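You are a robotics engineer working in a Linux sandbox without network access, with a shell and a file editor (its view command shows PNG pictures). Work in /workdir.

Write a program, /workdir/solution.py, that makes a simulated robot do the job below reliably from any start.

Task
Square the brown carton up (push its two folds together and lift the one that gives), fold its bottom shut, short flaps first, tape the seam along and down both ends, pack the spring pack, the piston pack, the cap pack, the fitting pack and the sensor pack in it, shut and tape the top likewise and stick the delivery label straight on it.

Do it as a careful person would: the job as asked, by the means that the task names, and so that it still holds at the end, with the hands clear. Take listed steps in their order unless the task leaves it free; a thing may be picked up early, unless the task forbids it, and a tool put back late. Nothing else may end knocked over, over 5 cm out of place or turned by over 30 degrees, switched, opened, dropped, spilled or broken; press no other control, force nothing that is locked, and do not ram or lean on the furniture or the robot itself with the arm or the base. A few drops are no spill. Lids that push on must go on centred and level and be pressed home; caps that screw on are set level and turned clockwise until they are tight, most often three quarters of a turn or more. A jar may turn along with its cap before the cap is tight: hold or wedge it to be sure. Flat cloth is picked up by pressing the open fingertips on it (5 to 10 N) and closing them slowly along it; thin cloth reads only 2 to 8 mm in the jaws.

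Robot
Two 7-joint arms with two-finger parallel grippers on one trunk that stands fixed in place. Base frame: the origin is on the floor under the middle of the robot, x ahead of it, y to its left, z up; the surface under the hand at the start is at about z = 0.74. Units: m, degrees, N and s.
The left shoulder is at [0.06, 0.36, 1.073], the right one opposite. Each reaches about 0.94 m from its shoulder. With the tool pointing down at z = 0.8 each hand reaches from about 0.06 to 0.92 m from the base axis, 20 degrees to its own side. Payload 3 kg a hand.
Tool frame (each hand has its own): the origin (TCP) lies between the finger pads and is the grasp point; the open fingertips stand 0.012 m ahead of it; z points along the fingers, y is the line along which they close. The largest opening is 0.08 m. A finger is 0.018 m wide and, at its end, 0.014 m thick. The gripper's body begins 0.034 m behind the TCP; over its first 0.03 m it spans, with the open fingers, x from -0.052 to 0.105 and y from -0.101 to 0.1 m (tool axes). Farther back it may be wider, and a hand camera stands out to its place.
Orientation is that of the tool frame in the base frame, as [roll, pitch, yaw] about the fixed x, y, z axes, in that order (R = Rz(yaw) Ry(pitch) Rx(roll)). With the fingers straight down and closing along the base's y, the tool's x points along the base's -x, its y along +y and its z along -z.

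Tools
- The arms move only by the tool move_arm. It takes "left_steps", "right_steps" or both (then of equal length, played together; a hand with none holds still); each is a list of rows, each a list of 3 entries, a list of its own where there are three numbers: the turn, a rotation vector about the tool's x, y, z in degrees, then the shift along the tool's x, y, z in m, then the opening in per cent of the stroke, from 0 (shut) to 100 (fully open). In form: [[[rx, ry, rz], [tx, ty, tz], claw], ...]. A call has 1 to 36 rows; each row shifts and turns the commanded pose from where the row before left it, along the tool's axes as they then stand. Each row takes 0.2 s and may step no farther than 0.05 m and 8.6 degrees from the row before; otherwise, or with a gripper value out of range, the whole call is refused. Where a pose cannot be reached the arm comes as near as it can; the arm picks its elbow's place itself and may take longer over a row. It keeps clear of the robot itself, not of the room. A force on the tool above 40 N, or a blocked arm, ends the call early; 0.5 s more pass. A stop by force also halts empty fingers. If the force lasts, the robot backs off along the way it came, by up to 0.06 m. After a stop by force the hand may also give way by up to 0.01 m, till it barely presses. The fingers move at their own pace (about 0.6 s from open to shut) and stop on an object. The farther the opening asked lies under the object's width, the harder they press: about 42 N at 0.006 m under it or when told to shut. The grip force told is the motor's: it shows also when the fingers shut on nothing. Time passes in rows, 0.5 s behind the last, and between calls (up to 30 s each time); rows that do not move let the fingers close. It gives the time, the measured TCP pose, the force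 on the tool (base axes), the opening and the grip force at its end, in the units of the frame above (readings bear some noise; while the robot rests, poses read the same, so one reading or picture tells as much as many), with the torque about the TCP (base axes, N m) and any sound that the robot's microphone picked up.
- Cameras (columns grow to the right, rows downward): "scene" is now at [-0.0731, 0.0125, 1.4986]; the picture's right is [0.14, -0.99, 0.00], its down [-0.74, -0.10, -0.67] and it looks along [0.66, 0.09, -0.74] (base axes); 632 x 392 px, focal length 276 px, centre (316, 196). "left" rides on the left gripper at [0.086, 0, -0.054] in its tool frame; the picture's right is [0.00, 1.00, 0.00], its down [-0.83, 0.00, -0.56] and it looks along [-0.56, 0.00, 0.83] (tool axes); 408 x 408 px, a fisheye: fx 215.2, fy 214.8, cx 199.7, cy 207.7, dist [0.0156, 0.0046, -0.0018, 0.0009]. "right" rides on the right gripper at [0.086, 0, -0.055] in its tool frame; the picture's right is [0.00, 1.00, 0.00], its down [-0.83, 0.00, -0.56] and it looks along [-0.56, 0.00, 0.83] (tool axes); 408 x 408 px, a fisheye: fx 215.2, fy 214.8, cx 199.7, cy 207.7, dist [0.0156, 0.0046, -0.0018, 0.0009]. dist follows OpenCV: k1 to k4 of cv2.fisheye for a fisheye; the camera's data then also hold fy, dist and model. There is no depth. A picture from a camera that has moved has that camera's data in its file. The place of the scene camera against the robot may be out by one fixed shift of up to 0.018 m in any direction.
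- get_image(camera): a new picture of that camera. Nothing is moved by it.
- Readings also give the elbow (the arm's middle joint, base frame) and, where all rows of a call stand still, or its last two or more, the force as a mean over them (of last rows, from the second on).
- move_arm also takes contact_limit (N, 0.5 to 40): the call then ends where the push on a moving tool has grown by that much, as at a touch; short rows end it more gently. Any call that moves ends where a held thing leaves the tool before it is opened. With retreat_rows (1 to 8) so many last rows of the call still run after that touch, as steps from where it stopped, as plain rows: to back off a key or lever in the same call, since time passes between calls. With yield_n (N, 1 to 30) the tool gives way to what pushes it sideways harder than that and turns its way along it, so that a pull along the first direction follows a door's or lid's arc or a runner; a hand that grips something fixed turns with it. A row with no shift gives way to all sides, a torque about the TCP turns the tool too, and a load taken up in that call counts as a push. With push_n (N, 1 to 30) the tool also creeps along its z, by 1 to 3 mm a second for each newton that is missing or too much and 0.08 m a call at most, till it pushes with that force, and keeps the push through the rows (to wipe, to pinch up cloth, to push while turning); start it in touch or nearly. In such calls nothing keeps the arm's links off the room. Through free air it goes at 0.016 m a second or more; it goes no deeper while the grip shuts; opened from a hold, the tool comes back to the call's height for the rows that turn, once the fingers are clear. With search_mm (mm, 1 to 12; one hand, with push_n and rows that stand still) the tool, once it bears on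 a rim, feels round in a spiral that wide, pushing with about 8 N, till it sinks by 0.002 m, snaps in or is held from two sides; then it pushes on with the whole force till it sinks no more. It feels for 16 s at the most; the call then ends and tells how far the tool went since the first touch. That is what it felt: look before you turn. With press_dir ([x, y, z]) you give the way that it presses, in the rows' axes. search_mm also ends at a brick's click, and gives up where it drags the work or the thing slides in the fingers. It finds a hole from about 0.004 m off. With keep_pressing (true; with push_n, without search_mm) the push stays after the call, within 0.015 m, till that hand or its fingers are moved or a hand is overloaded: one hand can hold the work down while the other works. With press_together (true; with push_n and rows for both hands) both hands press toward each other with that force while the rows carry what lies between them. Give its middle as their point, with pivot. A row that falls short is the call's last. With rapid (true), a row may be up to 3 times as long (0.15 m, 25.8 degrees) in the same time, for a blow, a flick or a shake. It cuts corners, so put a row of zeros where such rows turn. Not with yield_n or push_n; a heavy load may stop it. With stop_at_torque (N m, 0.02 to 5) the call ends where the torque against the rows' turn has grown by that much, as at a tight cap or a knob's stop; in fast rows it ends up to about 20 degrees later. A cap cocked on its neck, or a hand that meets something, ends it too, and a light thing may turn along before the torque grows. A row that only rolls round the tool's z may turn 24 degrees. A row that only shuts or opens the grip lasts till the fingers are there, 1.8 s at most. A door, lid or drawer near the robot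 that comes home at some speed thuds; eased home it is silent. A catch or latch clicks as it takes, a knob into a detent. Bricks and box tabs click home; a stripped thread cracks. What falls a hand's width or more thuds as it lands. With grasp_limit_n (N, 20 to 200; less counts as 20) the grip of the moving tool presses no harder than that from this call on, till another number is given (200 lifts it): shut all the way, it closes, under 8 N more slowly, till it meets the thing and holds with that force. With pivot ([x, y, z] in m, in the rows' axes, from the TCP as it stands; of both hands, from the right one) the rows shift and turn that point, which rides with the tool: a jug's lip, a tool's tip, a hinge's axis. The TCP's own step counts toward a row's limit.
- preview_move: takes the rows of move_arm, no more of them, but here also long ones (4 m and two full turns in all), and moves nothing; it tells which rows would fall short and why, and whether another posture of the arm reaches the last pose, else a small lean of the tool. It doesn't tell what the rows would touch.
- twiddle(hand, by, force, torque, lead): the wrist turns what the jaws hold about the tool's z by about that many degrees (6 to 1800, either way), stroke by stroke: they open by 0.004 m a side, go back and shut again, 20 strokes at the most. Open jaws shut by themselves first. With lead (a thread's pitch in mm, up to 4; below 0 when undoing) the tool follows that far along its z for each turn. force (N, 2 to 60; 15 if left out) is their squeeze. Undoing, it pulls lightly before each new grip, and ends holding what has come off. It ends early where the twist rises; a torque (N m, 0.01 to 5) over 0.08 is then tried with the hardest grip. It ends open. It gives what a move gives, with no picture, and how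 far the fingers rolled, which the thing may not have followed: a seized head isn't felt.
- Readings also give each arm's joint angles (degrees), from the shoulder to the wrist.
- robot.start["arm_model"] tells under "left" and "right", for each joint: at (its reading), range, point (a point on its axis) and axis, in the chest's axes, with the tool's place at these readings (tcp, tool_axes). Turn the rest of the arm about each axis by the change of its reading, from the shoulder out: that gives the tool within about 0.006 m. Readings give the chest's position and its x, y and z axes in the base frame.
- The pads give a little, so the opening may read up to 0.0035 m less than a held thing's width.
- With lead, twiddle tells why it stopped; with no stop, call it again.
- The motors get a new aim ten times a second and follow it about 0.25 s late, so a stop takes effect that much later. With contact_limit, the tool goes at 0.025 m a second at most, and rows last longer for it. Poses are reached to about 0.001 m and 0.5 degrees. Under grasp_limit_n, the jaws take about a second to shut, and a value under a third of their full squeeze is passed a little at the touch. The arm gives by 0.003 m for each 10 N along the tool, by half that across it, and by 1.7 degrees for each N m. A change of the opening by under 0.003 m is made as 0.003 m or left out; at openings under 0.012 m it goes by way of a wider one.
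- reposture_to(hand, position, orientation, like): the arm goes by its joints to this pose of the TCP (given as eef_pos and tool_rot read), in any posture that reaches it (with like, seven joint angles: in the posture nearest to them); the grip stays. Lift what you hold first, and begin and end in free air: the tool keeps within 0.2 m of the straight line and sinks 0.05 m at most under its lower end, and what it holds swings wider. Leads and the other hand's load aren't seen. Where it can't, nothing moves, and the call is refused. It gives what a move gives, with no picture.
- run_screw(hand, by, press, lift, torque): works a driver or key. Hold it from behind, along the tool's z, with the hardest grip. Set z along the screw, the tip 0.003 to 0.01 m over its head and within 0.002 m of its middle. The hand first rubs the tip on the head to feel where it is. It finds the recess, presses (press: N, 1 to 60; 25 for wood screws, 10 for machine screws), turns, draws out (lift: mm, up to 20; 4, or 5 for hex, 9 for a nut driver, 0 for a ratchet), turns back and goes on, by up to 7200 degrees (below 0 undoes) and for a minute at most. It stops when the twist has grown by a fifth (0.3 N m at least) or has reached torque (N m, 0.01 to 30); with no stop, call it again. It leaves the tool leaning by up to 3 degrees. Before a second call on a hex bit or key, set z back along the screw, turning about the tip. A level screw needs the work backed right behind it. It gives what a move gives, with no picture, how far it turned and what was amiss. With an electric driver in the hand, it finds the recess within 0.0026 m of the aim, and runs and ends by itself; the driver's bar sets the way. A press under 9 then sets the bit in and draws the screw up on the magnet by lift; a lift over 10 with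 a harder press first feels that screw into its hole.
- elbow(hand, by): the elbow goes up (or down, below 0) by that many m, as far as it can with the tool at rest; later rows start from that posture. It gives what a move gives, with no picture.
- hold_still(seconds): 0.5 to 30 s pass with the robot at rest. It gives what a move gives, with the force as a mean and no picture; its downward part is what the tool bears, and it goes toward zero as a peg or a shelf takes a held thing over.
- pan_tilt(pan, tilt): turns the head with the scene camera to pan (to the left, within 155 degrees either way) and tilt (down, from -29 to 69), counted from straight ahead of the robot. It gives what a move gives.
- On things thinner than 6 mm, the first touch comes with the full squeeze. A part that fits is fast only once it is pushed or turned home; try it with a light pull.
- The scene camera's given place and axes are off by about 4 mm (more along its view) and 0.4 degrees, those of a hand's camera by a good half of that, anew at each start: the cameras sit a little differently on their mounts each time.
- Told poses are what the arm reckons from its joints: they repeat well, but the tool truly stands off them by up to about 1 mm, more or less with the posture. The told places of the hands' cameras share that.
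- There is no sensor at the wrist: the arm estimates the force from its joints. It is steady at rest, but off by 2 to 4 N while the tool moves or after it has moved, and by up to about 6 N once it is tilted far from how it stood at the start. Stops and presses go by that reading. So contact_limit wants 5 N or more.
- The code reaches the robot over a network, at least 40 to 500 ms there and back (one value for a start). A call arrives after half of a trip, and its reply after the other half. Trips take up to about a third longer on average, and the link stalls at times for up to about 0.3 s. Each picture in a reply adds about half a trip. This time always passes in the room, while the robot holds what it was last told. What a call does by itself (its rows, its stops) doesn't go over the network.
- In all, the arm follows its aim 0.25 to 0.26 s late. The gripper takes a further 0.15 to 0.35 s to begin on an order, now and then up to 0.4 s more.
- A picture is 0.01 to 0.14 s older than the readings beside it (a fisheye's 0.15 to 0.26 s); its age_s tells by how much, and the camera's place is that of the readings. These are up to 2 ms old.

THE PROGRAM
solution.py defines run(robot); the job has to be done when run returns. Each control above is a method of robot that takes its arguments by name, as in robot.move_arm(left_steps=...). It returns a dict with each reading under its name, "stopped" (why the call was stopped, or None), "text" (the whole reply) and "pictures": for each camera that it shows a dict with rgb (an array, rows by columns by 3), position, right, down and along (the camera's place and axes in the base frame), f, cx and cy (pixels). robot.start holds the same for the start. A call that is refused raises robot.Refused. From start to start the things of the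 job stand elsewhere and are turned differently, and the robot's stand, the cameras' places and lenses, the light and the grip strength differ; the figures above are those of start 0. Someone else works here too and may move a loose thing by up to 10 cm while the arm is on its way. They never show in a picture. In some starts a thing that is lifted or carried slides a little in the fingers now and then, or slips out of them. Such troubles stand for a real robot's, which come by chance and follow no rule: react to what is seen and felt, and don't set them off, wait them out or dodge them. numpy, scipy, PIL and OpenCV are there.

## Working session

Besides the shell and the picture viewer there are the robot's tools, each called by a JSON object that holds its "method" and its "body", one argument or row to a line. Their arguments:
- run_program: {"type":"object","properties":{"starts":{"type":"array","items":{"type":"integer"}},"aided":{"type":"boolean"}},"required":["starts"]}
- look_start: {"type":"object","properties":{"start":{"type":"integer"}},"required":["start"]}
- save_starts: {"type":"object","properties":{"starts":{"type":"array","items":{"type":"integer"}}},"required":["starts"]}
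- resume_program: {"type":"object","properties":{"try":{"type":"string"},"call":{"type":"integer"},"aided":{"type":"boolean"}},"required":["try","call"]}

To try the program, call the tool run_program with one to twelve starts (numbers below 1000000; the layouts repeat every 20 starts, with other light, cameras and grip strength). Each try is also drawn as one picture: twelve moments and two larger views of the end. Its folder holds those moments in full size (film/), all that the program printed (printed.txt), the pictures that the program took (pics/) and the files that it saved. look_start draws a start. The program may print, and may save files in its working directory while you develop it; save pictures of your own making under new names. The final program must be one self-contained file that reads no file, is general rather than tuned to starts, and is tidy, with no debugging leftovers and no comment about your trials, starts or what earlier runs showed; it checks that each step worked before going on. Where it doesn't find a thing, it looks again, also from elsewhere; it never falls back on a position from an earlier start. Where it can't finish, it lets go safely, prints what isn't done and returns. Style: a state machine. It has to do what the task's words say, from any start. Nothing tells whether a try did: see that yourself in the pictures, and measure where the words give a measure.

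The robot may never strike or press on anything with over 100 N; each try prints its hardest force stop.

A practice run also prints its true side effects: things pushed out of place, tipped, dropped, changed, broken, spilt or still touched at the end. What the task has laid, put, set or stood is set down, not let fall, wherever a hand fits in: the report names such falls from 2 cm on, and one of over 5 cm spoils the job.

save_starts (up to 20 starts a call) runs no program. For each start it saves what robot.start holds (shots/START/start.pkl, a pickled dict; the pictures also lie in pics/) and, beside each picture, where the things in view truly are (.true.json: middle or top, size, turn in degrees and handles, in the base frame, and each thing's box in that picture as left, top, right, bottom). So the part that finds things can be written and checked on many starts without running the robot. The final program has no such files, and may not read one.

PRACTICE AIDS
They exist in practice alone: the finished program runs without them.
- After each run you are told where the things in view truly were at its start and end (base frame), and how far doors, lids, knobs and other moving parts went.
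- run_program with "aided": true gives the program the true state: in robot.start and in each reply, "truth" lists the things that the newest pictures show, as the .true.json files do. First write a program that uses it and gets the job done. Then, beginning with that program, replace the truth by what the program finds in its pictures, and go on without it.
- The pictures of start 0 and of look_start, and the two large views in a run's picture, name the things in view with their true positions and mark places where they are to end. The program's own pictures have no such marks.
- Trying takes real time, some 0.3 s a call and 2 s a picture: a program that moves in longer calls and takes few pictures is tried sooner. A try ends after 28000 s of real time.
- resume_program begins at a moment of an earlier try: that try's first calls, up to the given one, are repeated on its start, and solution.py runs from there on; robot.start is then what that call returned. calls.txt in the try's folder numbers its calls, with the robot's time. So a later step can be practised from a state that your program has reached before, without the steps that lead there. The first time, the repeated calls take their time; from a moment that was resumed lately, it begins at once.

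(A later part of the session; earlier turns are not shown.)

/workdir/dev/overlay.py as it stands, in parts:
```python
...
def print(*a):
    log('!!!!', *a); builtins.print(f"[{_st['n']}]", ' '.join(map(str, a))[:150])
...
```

```bash
cd /workdir && ./lg 081_start99 258 276 | cut -c1-240; ./lg 081_start99 398 420 | cut -c1-200;  ./lg 081_start85 8 22 | cut -c1-200
```

```text
# /workdir/runs/081_start99
258 587s go_both>travel:2233 L(580,-154,991) R(500,-500,1100)
 SEE spring pack (521,-197)y92.3 0.032
==== pack (call 260, real 1090 s)
261 591s go_both>travel:2231 L(511,188,896) R(500,-500,1101)
 SEE piston pack (510,187)y43.8 0.03
264 594s pick:2231 L(510,187,797) piston=(493,222,755)y-135
265 595s pick:2231 L(511,187,784) miss17/0 q(31,27,-14,129,40,43,29) STOP row 1 (left hand): touchi piston=(486,234,755)y-134
!!!! Trouble in state pack: the fingers met something on their way to the piston pack
267 597s release:1670 L(519,194,812) R(500,-500,1100)
268 600s go>travel:1670 L(499,260,1100)
269 602s go>travel:1670 R(500,-500,1100)
270 603s go>travel:1670 L(499,260,1100)
==== pack (call 270, real 1105 s)
271 606s go_both>travel:2231 L(509,185,897) R(499,-500,1100)
 SEE piston pack (483,233)y45.7 0.03
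==== pack (call 273, real 1112 s)
274 610s go_both>travel:2231 L(482,233,897) R(500,-499,1100)
 SEE piston pack (483,232)y45.7 0.03
# /workdir/runs/081_start99
398 877s roll:2139 R(720,-157,1051) miss3/1 o21.8/31N {'heard': 'rip'} red_tape_gun=(742,-151,1013)y20t90
399 878s bear_down:2141 R(720,-156,1047) o21.8/32N red_tape_gun=(742,-150,1009)y20t90
400 879s bear_down:2141 R(720,-156,1043) o21.8/32N red_tape_gun=(742,-150,1005)y20t90
401 881s bear_down:2141 R(720,-156,1041)F(2,-1,7) miss2/0 o21.8/33N {'heard': 'rip'} red_tape_gun=(743,-150,1003)y20t90 C_front_T=90
402 882s bear_down:2141 R(721,-156,1038)F(4,1,4) miss2/2 o22.0/32N red_tape_gun=(745,-150,1000)y20t90
403 883s bear_down:2141 R(721,-156,1034)F(4,1,5) miss3/2 o22.0/32N red_tape_gun=(745,-149,997)y20t90
404 885s bear_down:2141 R(721,-156,1032)F(4,1,4) miss3/2 o22.3/32N red_tape_gun=(745,-149,995)y20t90
405 886s bear_down:2141 R(721,-156,1028)F(5,0,2) miss2/2 o22.4/32N {'heard': 'rip'} red_tape_gun=(746,-149,990)y20t90
406 887s bear_down:2141 R(721,-156,1025)F(6,0,-2) miss2/2 o22.5/32N red_tape_gun=(746,-149,988)y20t90
!!!! Trouble in state tape: the hand found nothing to bear down on
408 891s return_gun:1670 R(676,-384,963) o21.8/32N {'heard': 'rip, snap'} red_tape_gun=(698,-377,923)y22t90
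409 896s return_gun>skim:1670 R(605,-596,792) o21.8/32N red_tape_gun=(645,-575,794)y6
410 897s return_gun:1670 R(605,-596,767) miss2/0 o21.8/32N red_tape_gun=(645,-575,769)y5
411 899s return_gun>jaws:1670 R(605,-596,766)
412 900s return_gun:1670 R(605,-596,897)
413 901s release:1670 L(522,-230,882) R(597,-598,926)
414 905s go>travel:1670 L(500,260,1099)
415 907s go>travel:1670 R(501,-500,1102)
416 909s go>travel:1670 L(500,260,1099)
==== restore_gun (call 416, real 1591 s)
417 911s go>travel:2093 R(605,-596,938)
 SEE gun (640,-577)y5.8 (1, False)
==== check_seam (call 419, real 1595 s)
420 916s go_both>travel:2160 L(482,-134,1141) R(554,-328,1140)
# /workdir/runs/081_start85
 SEE gun (595,-577)y5.6 (1, False)
 SEE label (672,147)y-7.9
 SEE spring pack (437,-43)y154.1 0.032
 SEE piston pack (485,192)y163.8 0.03
 SEE fitting pack (534,82)y113.4 0.03
 SEE sensor pack (694,-18)y-15.4 0.036
 SEE cap pack (748,-134)y83.7 0.042
 SURVEY True (847,-240)y2.0 (560,-255)y-8.0 (560,-220)y0.0 (600,-200)y21.0
==== clear (call 8, real 65 s)
9 33s go_both>travel:1846 L(437,-43,898) R(500,-499,1100) 
 SEE spring pack (438,-41)y155.2 0.032
12 36s restage>pick:1846 L(438,-42,800) spring=(488,-5,756)y152
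13 37s restage>pick:1846 L(438,-42,784) miss15/0 q(39,30,7,125,-9,25,28) STOP row 1 (left hand): touchi spring=(493,-1,756)y152
!!!! Trouble in state clear: the fingers met something on their way to the spring pack
15 39s release:1670 L(438,-41,814) R(499,-500,1101)
16 42s go>travel:1670 L(500,261,1099)
17 43s go>travel:1670 R(500,-501,1100)
18 44s go>travel:1670 L(500,261,1099)
==== clear (call 18, real 116 s)
19 48s go_both>travel:1846 L(437,-40,899) R(500,-501,1100)
 SEE spring pack (492,-2)y151.2 0.032
==== clear (call 21, real 127 s)
22 52s go_both>travel:1846 L(494,-1,900) R(500,-500,1100)
```

```bash
cd /workdir && ./lg 081_start99 376 398 | cut -c1-220; ./lg 081_start99 420 460 | cut -c1-200 | grep -v travel; for s in 87 82 108 99 103 121 96 98 85 92 94 86; do echo $s $(grep -A30 "tack>roll" runs/081_start$s/log.txt | grep -E "tape>bear_down|^[0-9]+ [0-9]+s +bear_down" | sed -E 's/.*R\(([0-9]+),(-?[0-9]+),([0-9]+)\)(F\([^)]*\))?.*/\3\4/' | tr '\n' ' '); done
```

```text
# /workdir/runs/081_start99
376 823s go_both>travel:2126 L(579,-82,846) R(579,-293,846)
377 826s slide_box:2126 L(562,-102,847) R(636,-298,846) C=(631,-276,792)y-160t90 piston=(560,-227,762)y-68 fitting=(554,-229,792)y-68 sensor=(615,-207,803)y111
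378 829s go_both>travel:2126 L(481,-135,1140) R(555,-329,1140)
379 836s reposture_to ease>reposture:2126 R(555,-329,1140)
 SEE carton (600,-201)y20.2 (92.1,49.1,43.2,91.2,90.9) q0.95
383 841s go>travel:2128 R(606,-597,938)
 SEE gun (641,-577)y5.5 (1, False)
386 846s reposture_to swing_out>reposture:2131 R(606,-597,938)
387 849s go>travel:2132 L(532,-226,937)
388 853s :2133 L(532,-228,861)F(-1,-0,12) miss8/1 C_back_T=88 C_front_T=86
389 854s go>travel:2134 R(606,-596,808)
390 857s take_gun>take_handle:2134 R(608,-596,767)F(0,1,3) C_front_T=88
391 859s grip>jaws:2134 R(607,-596,767) o21.8/32N C_back_T=89
392 860s take_gun:2134 R(607,-597,792) o21.8/32N red_tape_gun=(646,-576,795)y5
393 865s skim:2135 R(679,-384,962) miss2/1 o21.8/32N red_tape_gun=(701,-378,924)y20t90
394 866s :2136 R(678,-384,1070)F(-2,0,-4) o21.8/32N red_tape_gun=(701,-378,1032)y19t90
395 869s roll:2137 R(727,-154,1020) miss4/1 o21.8/32N red_tape_gun=(753,-146,985)y21t90
396 870s tack>roll:2138 R(724,-155,985) miss4/1 o21.8/32N red_tape_gun=(750,-147,950)y20t90
397 872s tack>roll:2138 R(707,-161,985)F(4,1,-1) miss5/2 o21.8/32N {'heard': 'rip'} red_tape_gun=(735,-153,951)y21t90
398 877s roll:2139 R(720,-157,1051) miss3/1 o21.8/31N {'heard': 'rip'} red_tape_gun=(742,-151,1013)y20t90
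# /workdir/runs/081_start99
421 922s reposture_to ease>reposture:2160 R(555,-327,1140)
 SEE carton (599,-201)y19.8 (92.3,126.2,105.4,90.0,92.2) q0.82
 SEE tape (1.00,0.08,0.00)
==== tape (call 432, real 1633 s)
 SEE gun (640,-577)y5.8 (1, False)
436 950s reposture_to swing_out>reposture:2131 R(606,-596,938)
438 958s :2133 L(531,-225,859)F(-3,4,11) miss5/0
440 962s take_gun>take_handle:2134 R(604,-596,767)
441 963s grip>jaws:2134 R(604,-596,767) o21.8/33N
442 965s take_gun:2134 R(604,-596,792)F(-1,1,-4) o21.8/32N red_tape_gun=(645,-575,794)y6
443 969s skim:2135 R(673,-385,962) o21.8/33N red_tape_gun=(696,-379,922)y20t90
444 971s :2136 R(674,-385,1069) o21.8/32N red_tape_gun=(696,-379,1029)y22t90
445 974s roll:2137 R(721,-154,1020) o21.8/32N red_tape_gun=(748,-147,983)y21t90
446 975s tack>roll:2138 R(718,-156,985) o21.8/32N red_tape_gun=(745,-148,948)y21t90
447 977s tack>roll:2138 R(702,-162,985)F(6,1,-2) miss1/2 o22.0/32N {'heard': 'rip'} C=(629,-278,792)y-160t90 red_tape_gun=(731,-154,949)y21t90
448 982s roll:2139 R(714,-157,1051)F(-3,-1,-2) o21.8/32N {'heard': 'rip'} red_tape_gun=(737,-151,1010)y20t90
449 983s bear_down:2141 R(715,-156,1047) o21.8/32N red_tape_gun=(737,-151,1006)y20t90
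450 984s bear_down:2141 R(715,-157,1044)F(1,0,5) o21.8/32N {'heard': 'rip'} red_tape_gun=(738,-151,1004)y19t90
451 985s bear_down:2141 R(715,-157,1044)F(0,1,12) miss5/0 o21.8/32N
452 989s roll:2143 R(654,-179,1044)F(2,0,14) miss5/1 o21.8/32N {'heard': 'rip, rip'} red_tape_gun=(677,-173,1004)y20t90
453 994s :2144 L(598,-135,872) miss2/1
454 995s :2146 L(598,-135,860)F(-1,3,14) miss8/0
455 1003s roll:2147 R(395,-270,1025) miss2/1 o21.8/32N {'heard': 'rip, rip, rip, rip'} red_tape_gun=(432,-259,999)y20t90
456 1005s roll:2147 R(376,-277,1018) miss2/1 o21.8/32N red_tape_gun=(415,-266,996)y20t90
457 1008s roll:2148 R(298,-305,896) miss3/0 o21.8/32N red_tape_gun=(341,-292,906)y19t90
458 1011s roll:2149 R(307,-302,863)F(-11,-5,-1) miss4/1 o22.0/32N {'heard': 'rip, rip, rip'} C=(635,-276,792)y-159t90 red_tape_gun=(351,-288,873)y20t90
459 1015s roll:2150 R(366,-281,955) miss2/0 o21.8/32N red_tape_gun=(405,-269,933)y20t90
460 1017s :2152 R(412,-414,955) miss2/0 o21.8/32N {'heard': 'snap'} red_tape_gun=(451,-402,933)y20t90
87 1126 1123 1119 1118F(-2,-0,8) 1118F(-1,-1,11) 1044 1041 1040F(-3,1,7) 1039F(-2,1,12)
82 1125F(0,-2,-5) 1121F(2,-1,-4) 1117 1117F(2,-2,7) 1117F(2,-2,11) 1049F(-0,-3,-4) 1044F(-2,-4,-5) 1040F(-0,-2,-4) 1038 1038F(-0,-2,9)
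108 1125F(-5,-1,0) 1121F(-3,-2,3) 1121F(-3,-2,11) 1048F(-4,-1,-1) 1044 1043F(-4,0,9) 1043F(-4,-1,11)
99 1126 1122 1122F(0,1,6) 1122F(0,1,11) 1047 1043 1041F(2,-1,7) 1038F(4,1,4) 1034F(4,1,5) 1032F(4,1,4) 1028F(5,0,2) 1025F(6,0,-2) 1047 1044F(1,0,5) 1044F(0,1,12)
103 1125F(0,-2,-5) 1121F(-2,-3,-4) 1119F(-0,-4,2) 1118F(0,-4,9) 1046F(-1,-2,-5) 1042F(-1,-3,-4) 1040 1039F(-1,-2,9)
121 1126F(0,-0,-4) 1122 1121F(1,0,5) 1047F(0,2,-3) 1043F(-1,1,-4) 1043F(-1,1,4)
96 1123F(2,-0,-6) 1119F(2,-0,-6) 1117 1117F(1,-0,9) 1048F(-1,-1,-6) 1044F(-0,-1,-7) 1040F(-0,-0,-7) 1038 1038F(-1,1,5)
98 1126F(-0,2,-5) 1123F(0,0,-5) 1119 1118F(0,-0,4) 1117F(0,1,8) 1046F(0,-0,-5) 1042F(1,-0,-4) 1038 1038F(1,0,9)
85 1127F(-0,-2,-6) 1123F(-0,-2,-6) 1119F(0,-2,-5) 1117 1114F(4,0,0) 1112F(5,0,1) 1112F(6,0,5) 1045F(-0,0,-6) 1042F(-1,-0,-6) 1039 1035F(5,1,-1) 1033F(5,1,2) 1032F(6,2,6)
92 1124F(0,0,-4) 1120 1120F(1,-0,6) 1120F(1,-0,9) 1048F(0,-1,-4) 1043F(1,-0,-4) 1041 1040F(0,0,9)
94 1124F(-0,1,-5) 1123 1122F(1,1,9) 1044F(-0,2,-3) 1042F(1,2,4) 1042F(0,3,9)
86 1124F(1,-2,-3) 1120F(-0,-3,-3) 1119F(-0,-3,3) 1118F(0,-4,8) 1045F(0,-3,-4) 1041F(-0,-3,-4) 1039 1039F(-1,-3,8)
```

```bash
cd /workdir && python3 dev/ends.py 081_start87 081_start82 081_start108 081_start99 081_start103 081_start121 081_start96 081_start98 081_start85 081_start92 081_start94 081_start86 && python3 -c "
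import cv2; im=cv2.imread('/tmp/m.jpg'); print(im.shape); cv2.imwrite('/tmp/m.jpg',cv2.resize(im,None,fx=.85,fy=.85,interpolation=cv2.INTER_AREA))"
```

```text
(2145, 1380, 3)
```

View /tmp/m.jpg

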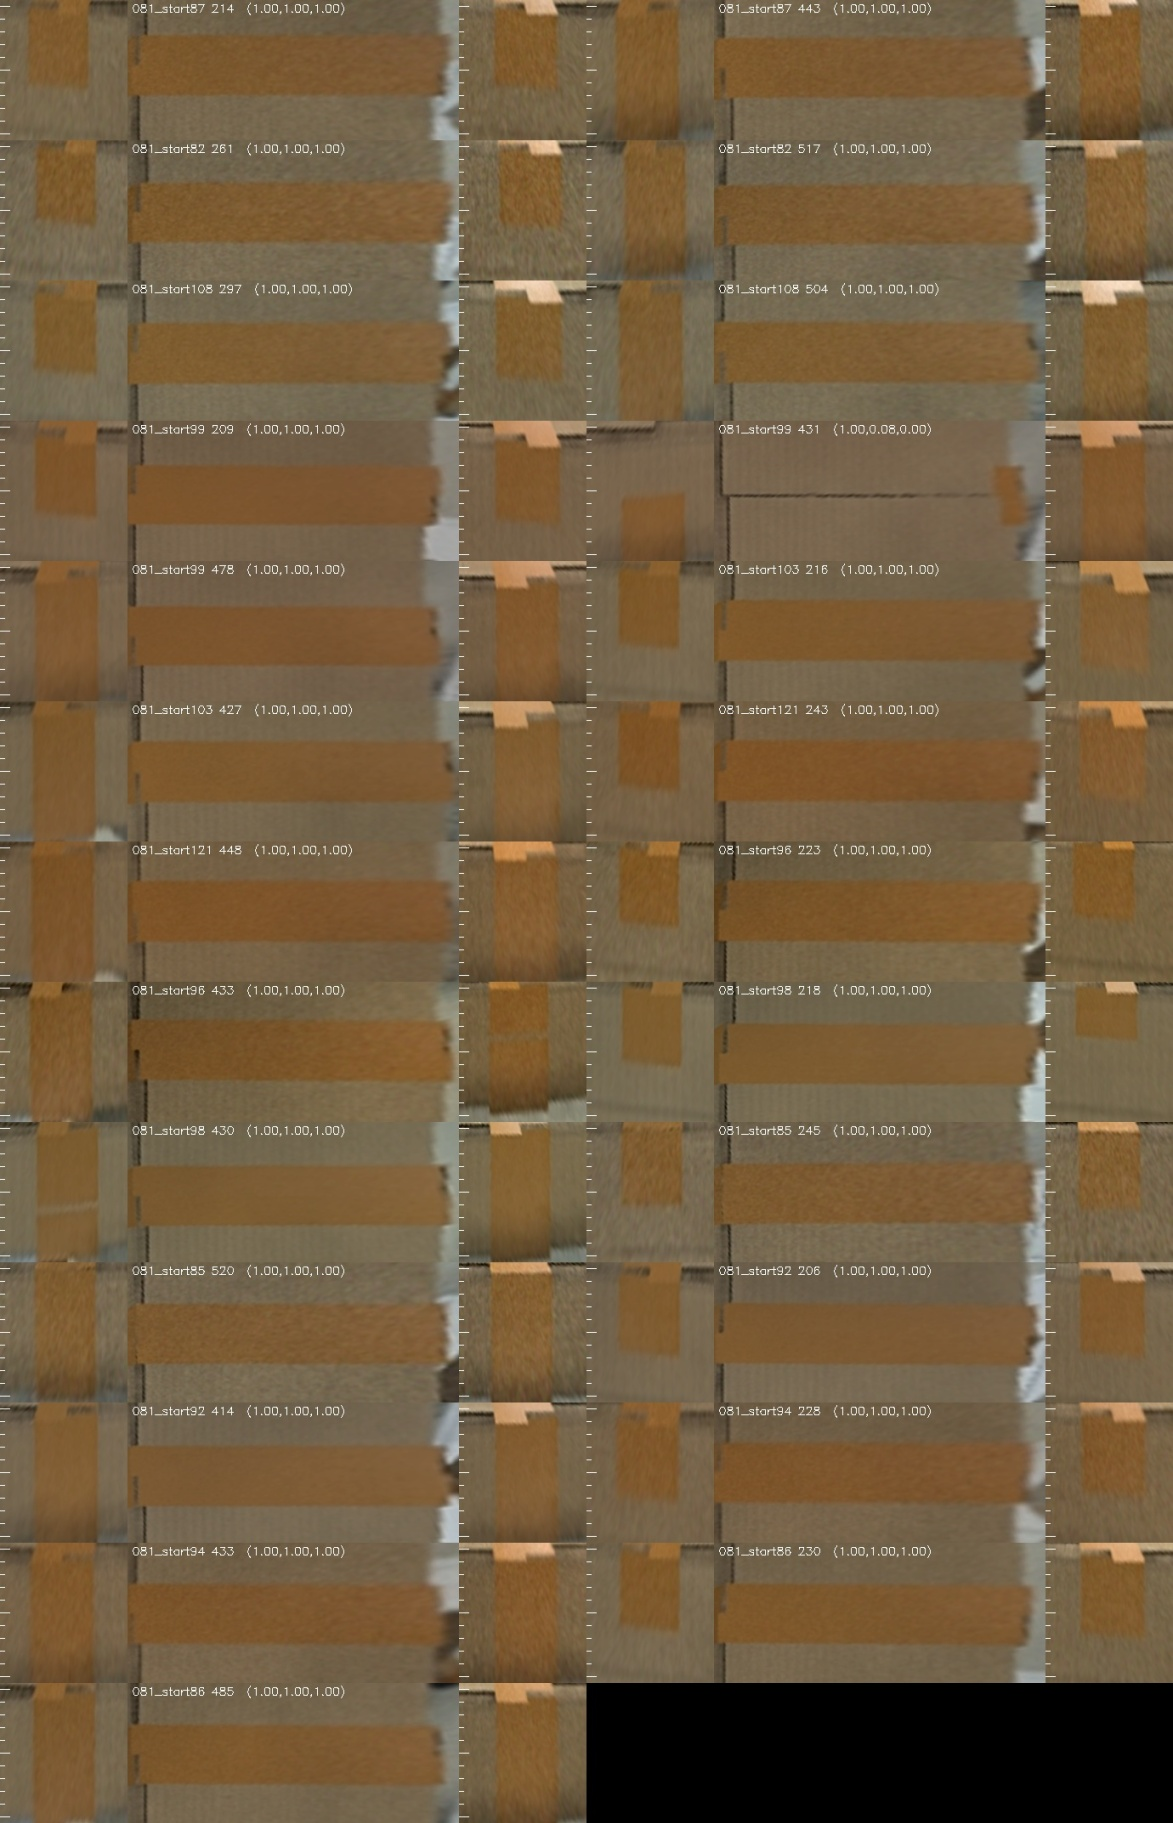

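```bash
cd /workdir && for s in 96 98 92; do echo == $s; grep -B3 -A2 "tack>roll" runs/081_start$s/log.txt | sed -E 's/ (C_[^ ]*|spring|piston|cap|fitting|sensor)=[^ ]*//g' | cut -c1-170; done; grep -n "def roller_pose" -A16 src/20_poses.py
```

```text
== 96
185 412s  skim:2135 R(679,-379,961)F(2,-0,-6) o21.8/26N red_tape_gun=(700,-373,928)y20t90
186 414s  :2136 R(677,-379,1147)F(1,-0,-7) o21.8/26N red_tape_gun=(699,-372,1115)y19t90
187 417s  roll:2137 R(720,-148,1096)F(1,0,-6) miss2/0 o21.8/26N red_tape_gun=(745,-140,1066)y20t90
188 418s  tack>roll:2138 R(717,-149,1060)F(1,-1,-8) miss3/0 o21.8/26N red_tape_gun=(742,-141,1031)y21t90
189 420s  tack>roll:2138 R(701,-156,1062)F(7,2,-6) miss2/2 o22.6/25N red_tape_gun=(728,-147,1034)y21t90
190 421s  tack>roll:2138 R(732,-144,1064)F(2,0,-7) o22.0/26N red_tape_gun=(755,-136,1031)y20t90
191 423s  tack>roll:2138 R(716,-150,1063)F(6,2,-7) miss2/2 o22.4/26N {'heard': 'rip'} red_tape_gun=(741,-143,1032)y20t90
192 427s  roll:2139 R(713,-150,1128)F(2,1,-6) o22.0/26N {'heard': 'rip'} red_tape_gun=(735,-143,1094)y20t90
193 428s  bear_down:2141 R(713,-151,1123)F(2,-0,-6) o21.8/26N red_tape_gun=(735,-144,1089)y20t90
--
396 879s  skim:2135 R(679,-380,963)F(1,1,-6) o21.8/26N red_tape_gun=(700,-374,929)y25t91
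397 881s  :2136 R(679,-381,1070)F(-0,0,-7) o21.8/26N red_tape_gun=(700,-374,1036)y26t91
398 884s  roll:2137 R(722,-150,1021)F(1,-0,-7) o21.8/26N red_tape_gun=(747,-142,989)y22t90
399 885s  tack>roll:2138 R(719,-151,986)F(2,-2,-6) o21.8/26N red_tape_gun=(744,-143,955)y22t90
400 887s  tack>roll:2138 R(702,-158,986)F(5,2,-7) miss3/2 o22.4/26N {'heard': 'rip'} red_tape_gun=(729,-149,956)y22t90
401 891s  roll:2139 R(715,-152,1052)F(-0,-1,-7) o21.8/26N {'heard': 'rip'} red_tape_gun=(737,-145,1017)y22t90
402 892s  bear_down:2141 R(715,-152,1048)F(-1,-1,-6) o21.8/26N red_tape_gun=(737,-146,1013)y22t90
== 98
179 366s  skim:2135 R(677,-379,963)F(1,-1,-4) o22.0/28N red_tape_gun=(698,-373,929)y23t90
180 368s  :2136 R(676,-380,1149)F(0,-1,-5) miss2/0 o22.0/27N red_tape_gun=(697,-373,1115)y22t90
181 371s  roll:2137 R(722,-150,1099)F(1,0,-4) o22.0/28N red_tape_gun=(747,-141,1069)y22t90
182 372s  tack>roll:2138 R(719,-150,1064)F(1,1,-4) o22.0/28N red_tape_gun=(744,-142,1033)y22t90
183 374s  tack>roll:2138 R(703,-157,1065)F(8,4,-4) miss3/2 o22.2/28N red_tape_gun=(730,-149,1036)y21t90
184 375s  tack>roll:2138 R(734,-146,1066)F(0,-0,-4) o22.0/28N red_tape_gun=(756,-139,1033)y23t90
185 377s  tack>roll:2138 R(718,-152,1068)F(6,3,-3) miss3/2 o22.2/28N {'heard': 'rip'} red_tape_gun=(742,-144,1035)y22t90
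186 381s  roll:2139 R(715,-152,1131)F(0,2,-4) miss2/1 o22.0/28N {'heard': 'rip'} red_tape_gun=(737,-145,1096)y22t90
187 382s  bear_down:2141 R(715,-153,1126)F(-0,2,-5) o22.0/29N red_tape_gun=(736,-146,1092)y22t90
--
394 843s  skim:2135 R(677,-380,962)F(1,0,-5) o22.0/28N red_tape_gun=(698,-374,928)y19t90
395 845s  :2136 R(677,-380,1069)F(0,1,-6) o22.0/28N red_tape_gun=(699,-374,1035)y19t90
396 847s  roll:2137 R(723,-150,1019)F(0,1,-4) o22.0/28N red_tape_gun=(748,-142,988)y20t90
397 848s  tack>roll:2138 R(720,-151,983)F(0,2,-5) o22.0/28N red_tape_gun=(745,-143,952)y20t90
398 850s  tack>roll:2138 R(704,-158,984)F(5,3,-4) miss3/2 o22.2/27N {'heard': 'rip'} red_tape_gun=(731,-149,954)y20t90
399 855s  roll:2139 R(717,-152,1049) o22.0/28N {'heard': 'rip'} red_tape_gun=(738,-146,1015)y19t90
400 856s  bear_down:2141 R(717,-152,1046)F(0,-0,-5) o22.0/28N red_tape_gun=(738,-146,1011)y19t90
== 92
168 346s  skim:2135 R(678,-382,962)F(-1,1,-5) o21.8/42N red_tape_gun=(700,-376,925)y18t90
169 348s  :2136 R(679,-382,1148)F(0,1,-4) o21.8/43N red_tape_gun=(701,-376,1110)y20t90
170 351s  roll:2137 R(723,-151,1096) o21.8/43N red_tape_gun=(748,-144,1062)y20t90
171 352s  tack>roll:2138 R(720,-153,1061)F(1,0,-4) o21.8/43N red_tape_gun=(746,-145,1027)y20t90
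172 354s  tack>roll:2138 R(705,-159,1062)F(8,4,-2) miss3/2 o22.1/43N red_tape_gun=(732,-151,1029)y20t90
173 355s  tack>roll:2138 R(735,-148,1064)F(-1,0,-4) o21.8/43N red_tape_gun=(758,-141,1027)y19t90
174 357s  tack>roll:2138 R(720,-154,1064)F(8,3,-5) miss3/2 o21.8/44N {'heard': 'rip'} red_tape_gun=(744,-147,1029)y20t90
175 361s  roll:2139 R(716,-154,1128)F(-0,-0,-4) o21.8/44N {'heard': 'rip, rip'} red_tape_gun=(738,-148,1091)y17t90
176 362s  bear_down:2141 R(716,-154,1124)F(0,0,-4) o21.8/44N red_tape_gun=(738,-148,1086)y18t90
--
378 808s  skim:2135 R(678,-381,963) o21.8/43N red_tape_gun=(700,-375,926)y19t90
379 809s  :2136 R(678,-382,1070) o21.8/43N red_tape_gun=(699,-376,1033)y22t90
380 812s  roll:2137 R(723,-151,1020)F(-0,-0,-4) o21.8/43N red_tape_gun=(749,-143,986)y20t90
381 813s  tack>roll:2138 R(720,-152,986) o21.8/43N red_tape_gun=(746,-144,952)y20t90
382 815s  tack>roll:2138 R(704,-159,985)F(6,2,-3) miss3/2 o21.8/43N {'heard': 'rip'} red_tape_gun=(732,-150,953)y20t90
383 819s  roll:2139 R(716,-154,1052)F(-1,-0,-4) o21.8/43N {'heard': 'rip, rip'} red_tape_gun=(738,-147,1014)y22t90
384 820s  bear_down:2141 R(717,-154,1048)F(0,-1,-4) o21.8/43N red_tape_gun=(739,-147,1011)y22t90
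161:def roller_pose(box, upright, along, rise, lean, slack=0.0):
162-    """The gun with its roller's axis so far along the seam and so high over the shut flaps.
163-
164-    By the slack, the roller stands farther out of the hand than it should.
165-    """
166-    axes = gun_axes(box, lean)
167-    return Pose(box.point(along, 0, HINGE[upright] + CARD + rise) - axes @ (ROLLER - slack * X), axes @ turn(Y, -GUN_TILT))
168-
169-
170-def squeeze_pose(middle, box, side, roll, gap):
171-    """Open fingertips on a long wall; roll turns the camera from up (0) over near (-90) to down."""
172-    tilt = np.interp(roll, [-180, -90, -30, 0], [-8, 0, 0, 10])
173-    axes = aim(-side * box.left, Z * cos(roll) + box.along * sin(roll)) @ turn(Y, -tilt)
174-    reach = TIP * cos(tilt) + HALF_FINGER * abs(sin(tilt))
175-    return Pose(middle + side * box.left * (WIDTH / 2 + CARD + gap + reach), axes, OPEN)
176-
177-
```

```bash
cd /workdir && wc -l src/* && cat build
```

```text
   335 src/00_base.py
   445 src/10_vision.py
   234 src/20_poses.py
   180 src/30_arms.py
   393 src/40_scene.py
   779 src/50_job.py
  2366 total
#!/usr/bin/env python3
"""./build final | ./build [resume=RUN:CALL] [halt=EXPR] [trouble=N] [extra=FILE]"""
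import sys,glob,base64,re
src='\n\n'.join(open(f).read().strip('\n')+'\n' for f in sorted(glob.glob('/workdir/src/*.py')))
if 'final' not in sys.argv:
    o=dict(a.split('=',1) for a in sys.argv[1:]); res=''
    if 'resume' in o:
        r,c=o['resume'].split(':'); d,=glob.glob(f'/workdir/runs/{r}*'); res=base64.b64encode(open(f'{d}/snap{int(c):03d}.pkl','rb').read()).decode()
    states=sorted(set(re.findall(r'(?:return|else) self\.(\w+)(?= if|\n)',src[src.index('class Job'):]))&set(re.findall(r'    def (\w+)\(self\):',src))|{'survey'})
    src+=f"\n\nSTATES={states}\nMAX_TROUBLE={o.get('trouble',3)}\nHALT={'lambda name,job: '+o['halt'] if 'halt' in o else None}\nRESUME='{res}'\nFIRST={o.get('state')!r}\n"+open('/workdir/dev/overlay.py').read()
    if 'extra' in o: src+=open(o['extra']).read()
    print(states)
compile(src,'solution.py','exec'); open('/workdir/solution.py','w').write(src)
```

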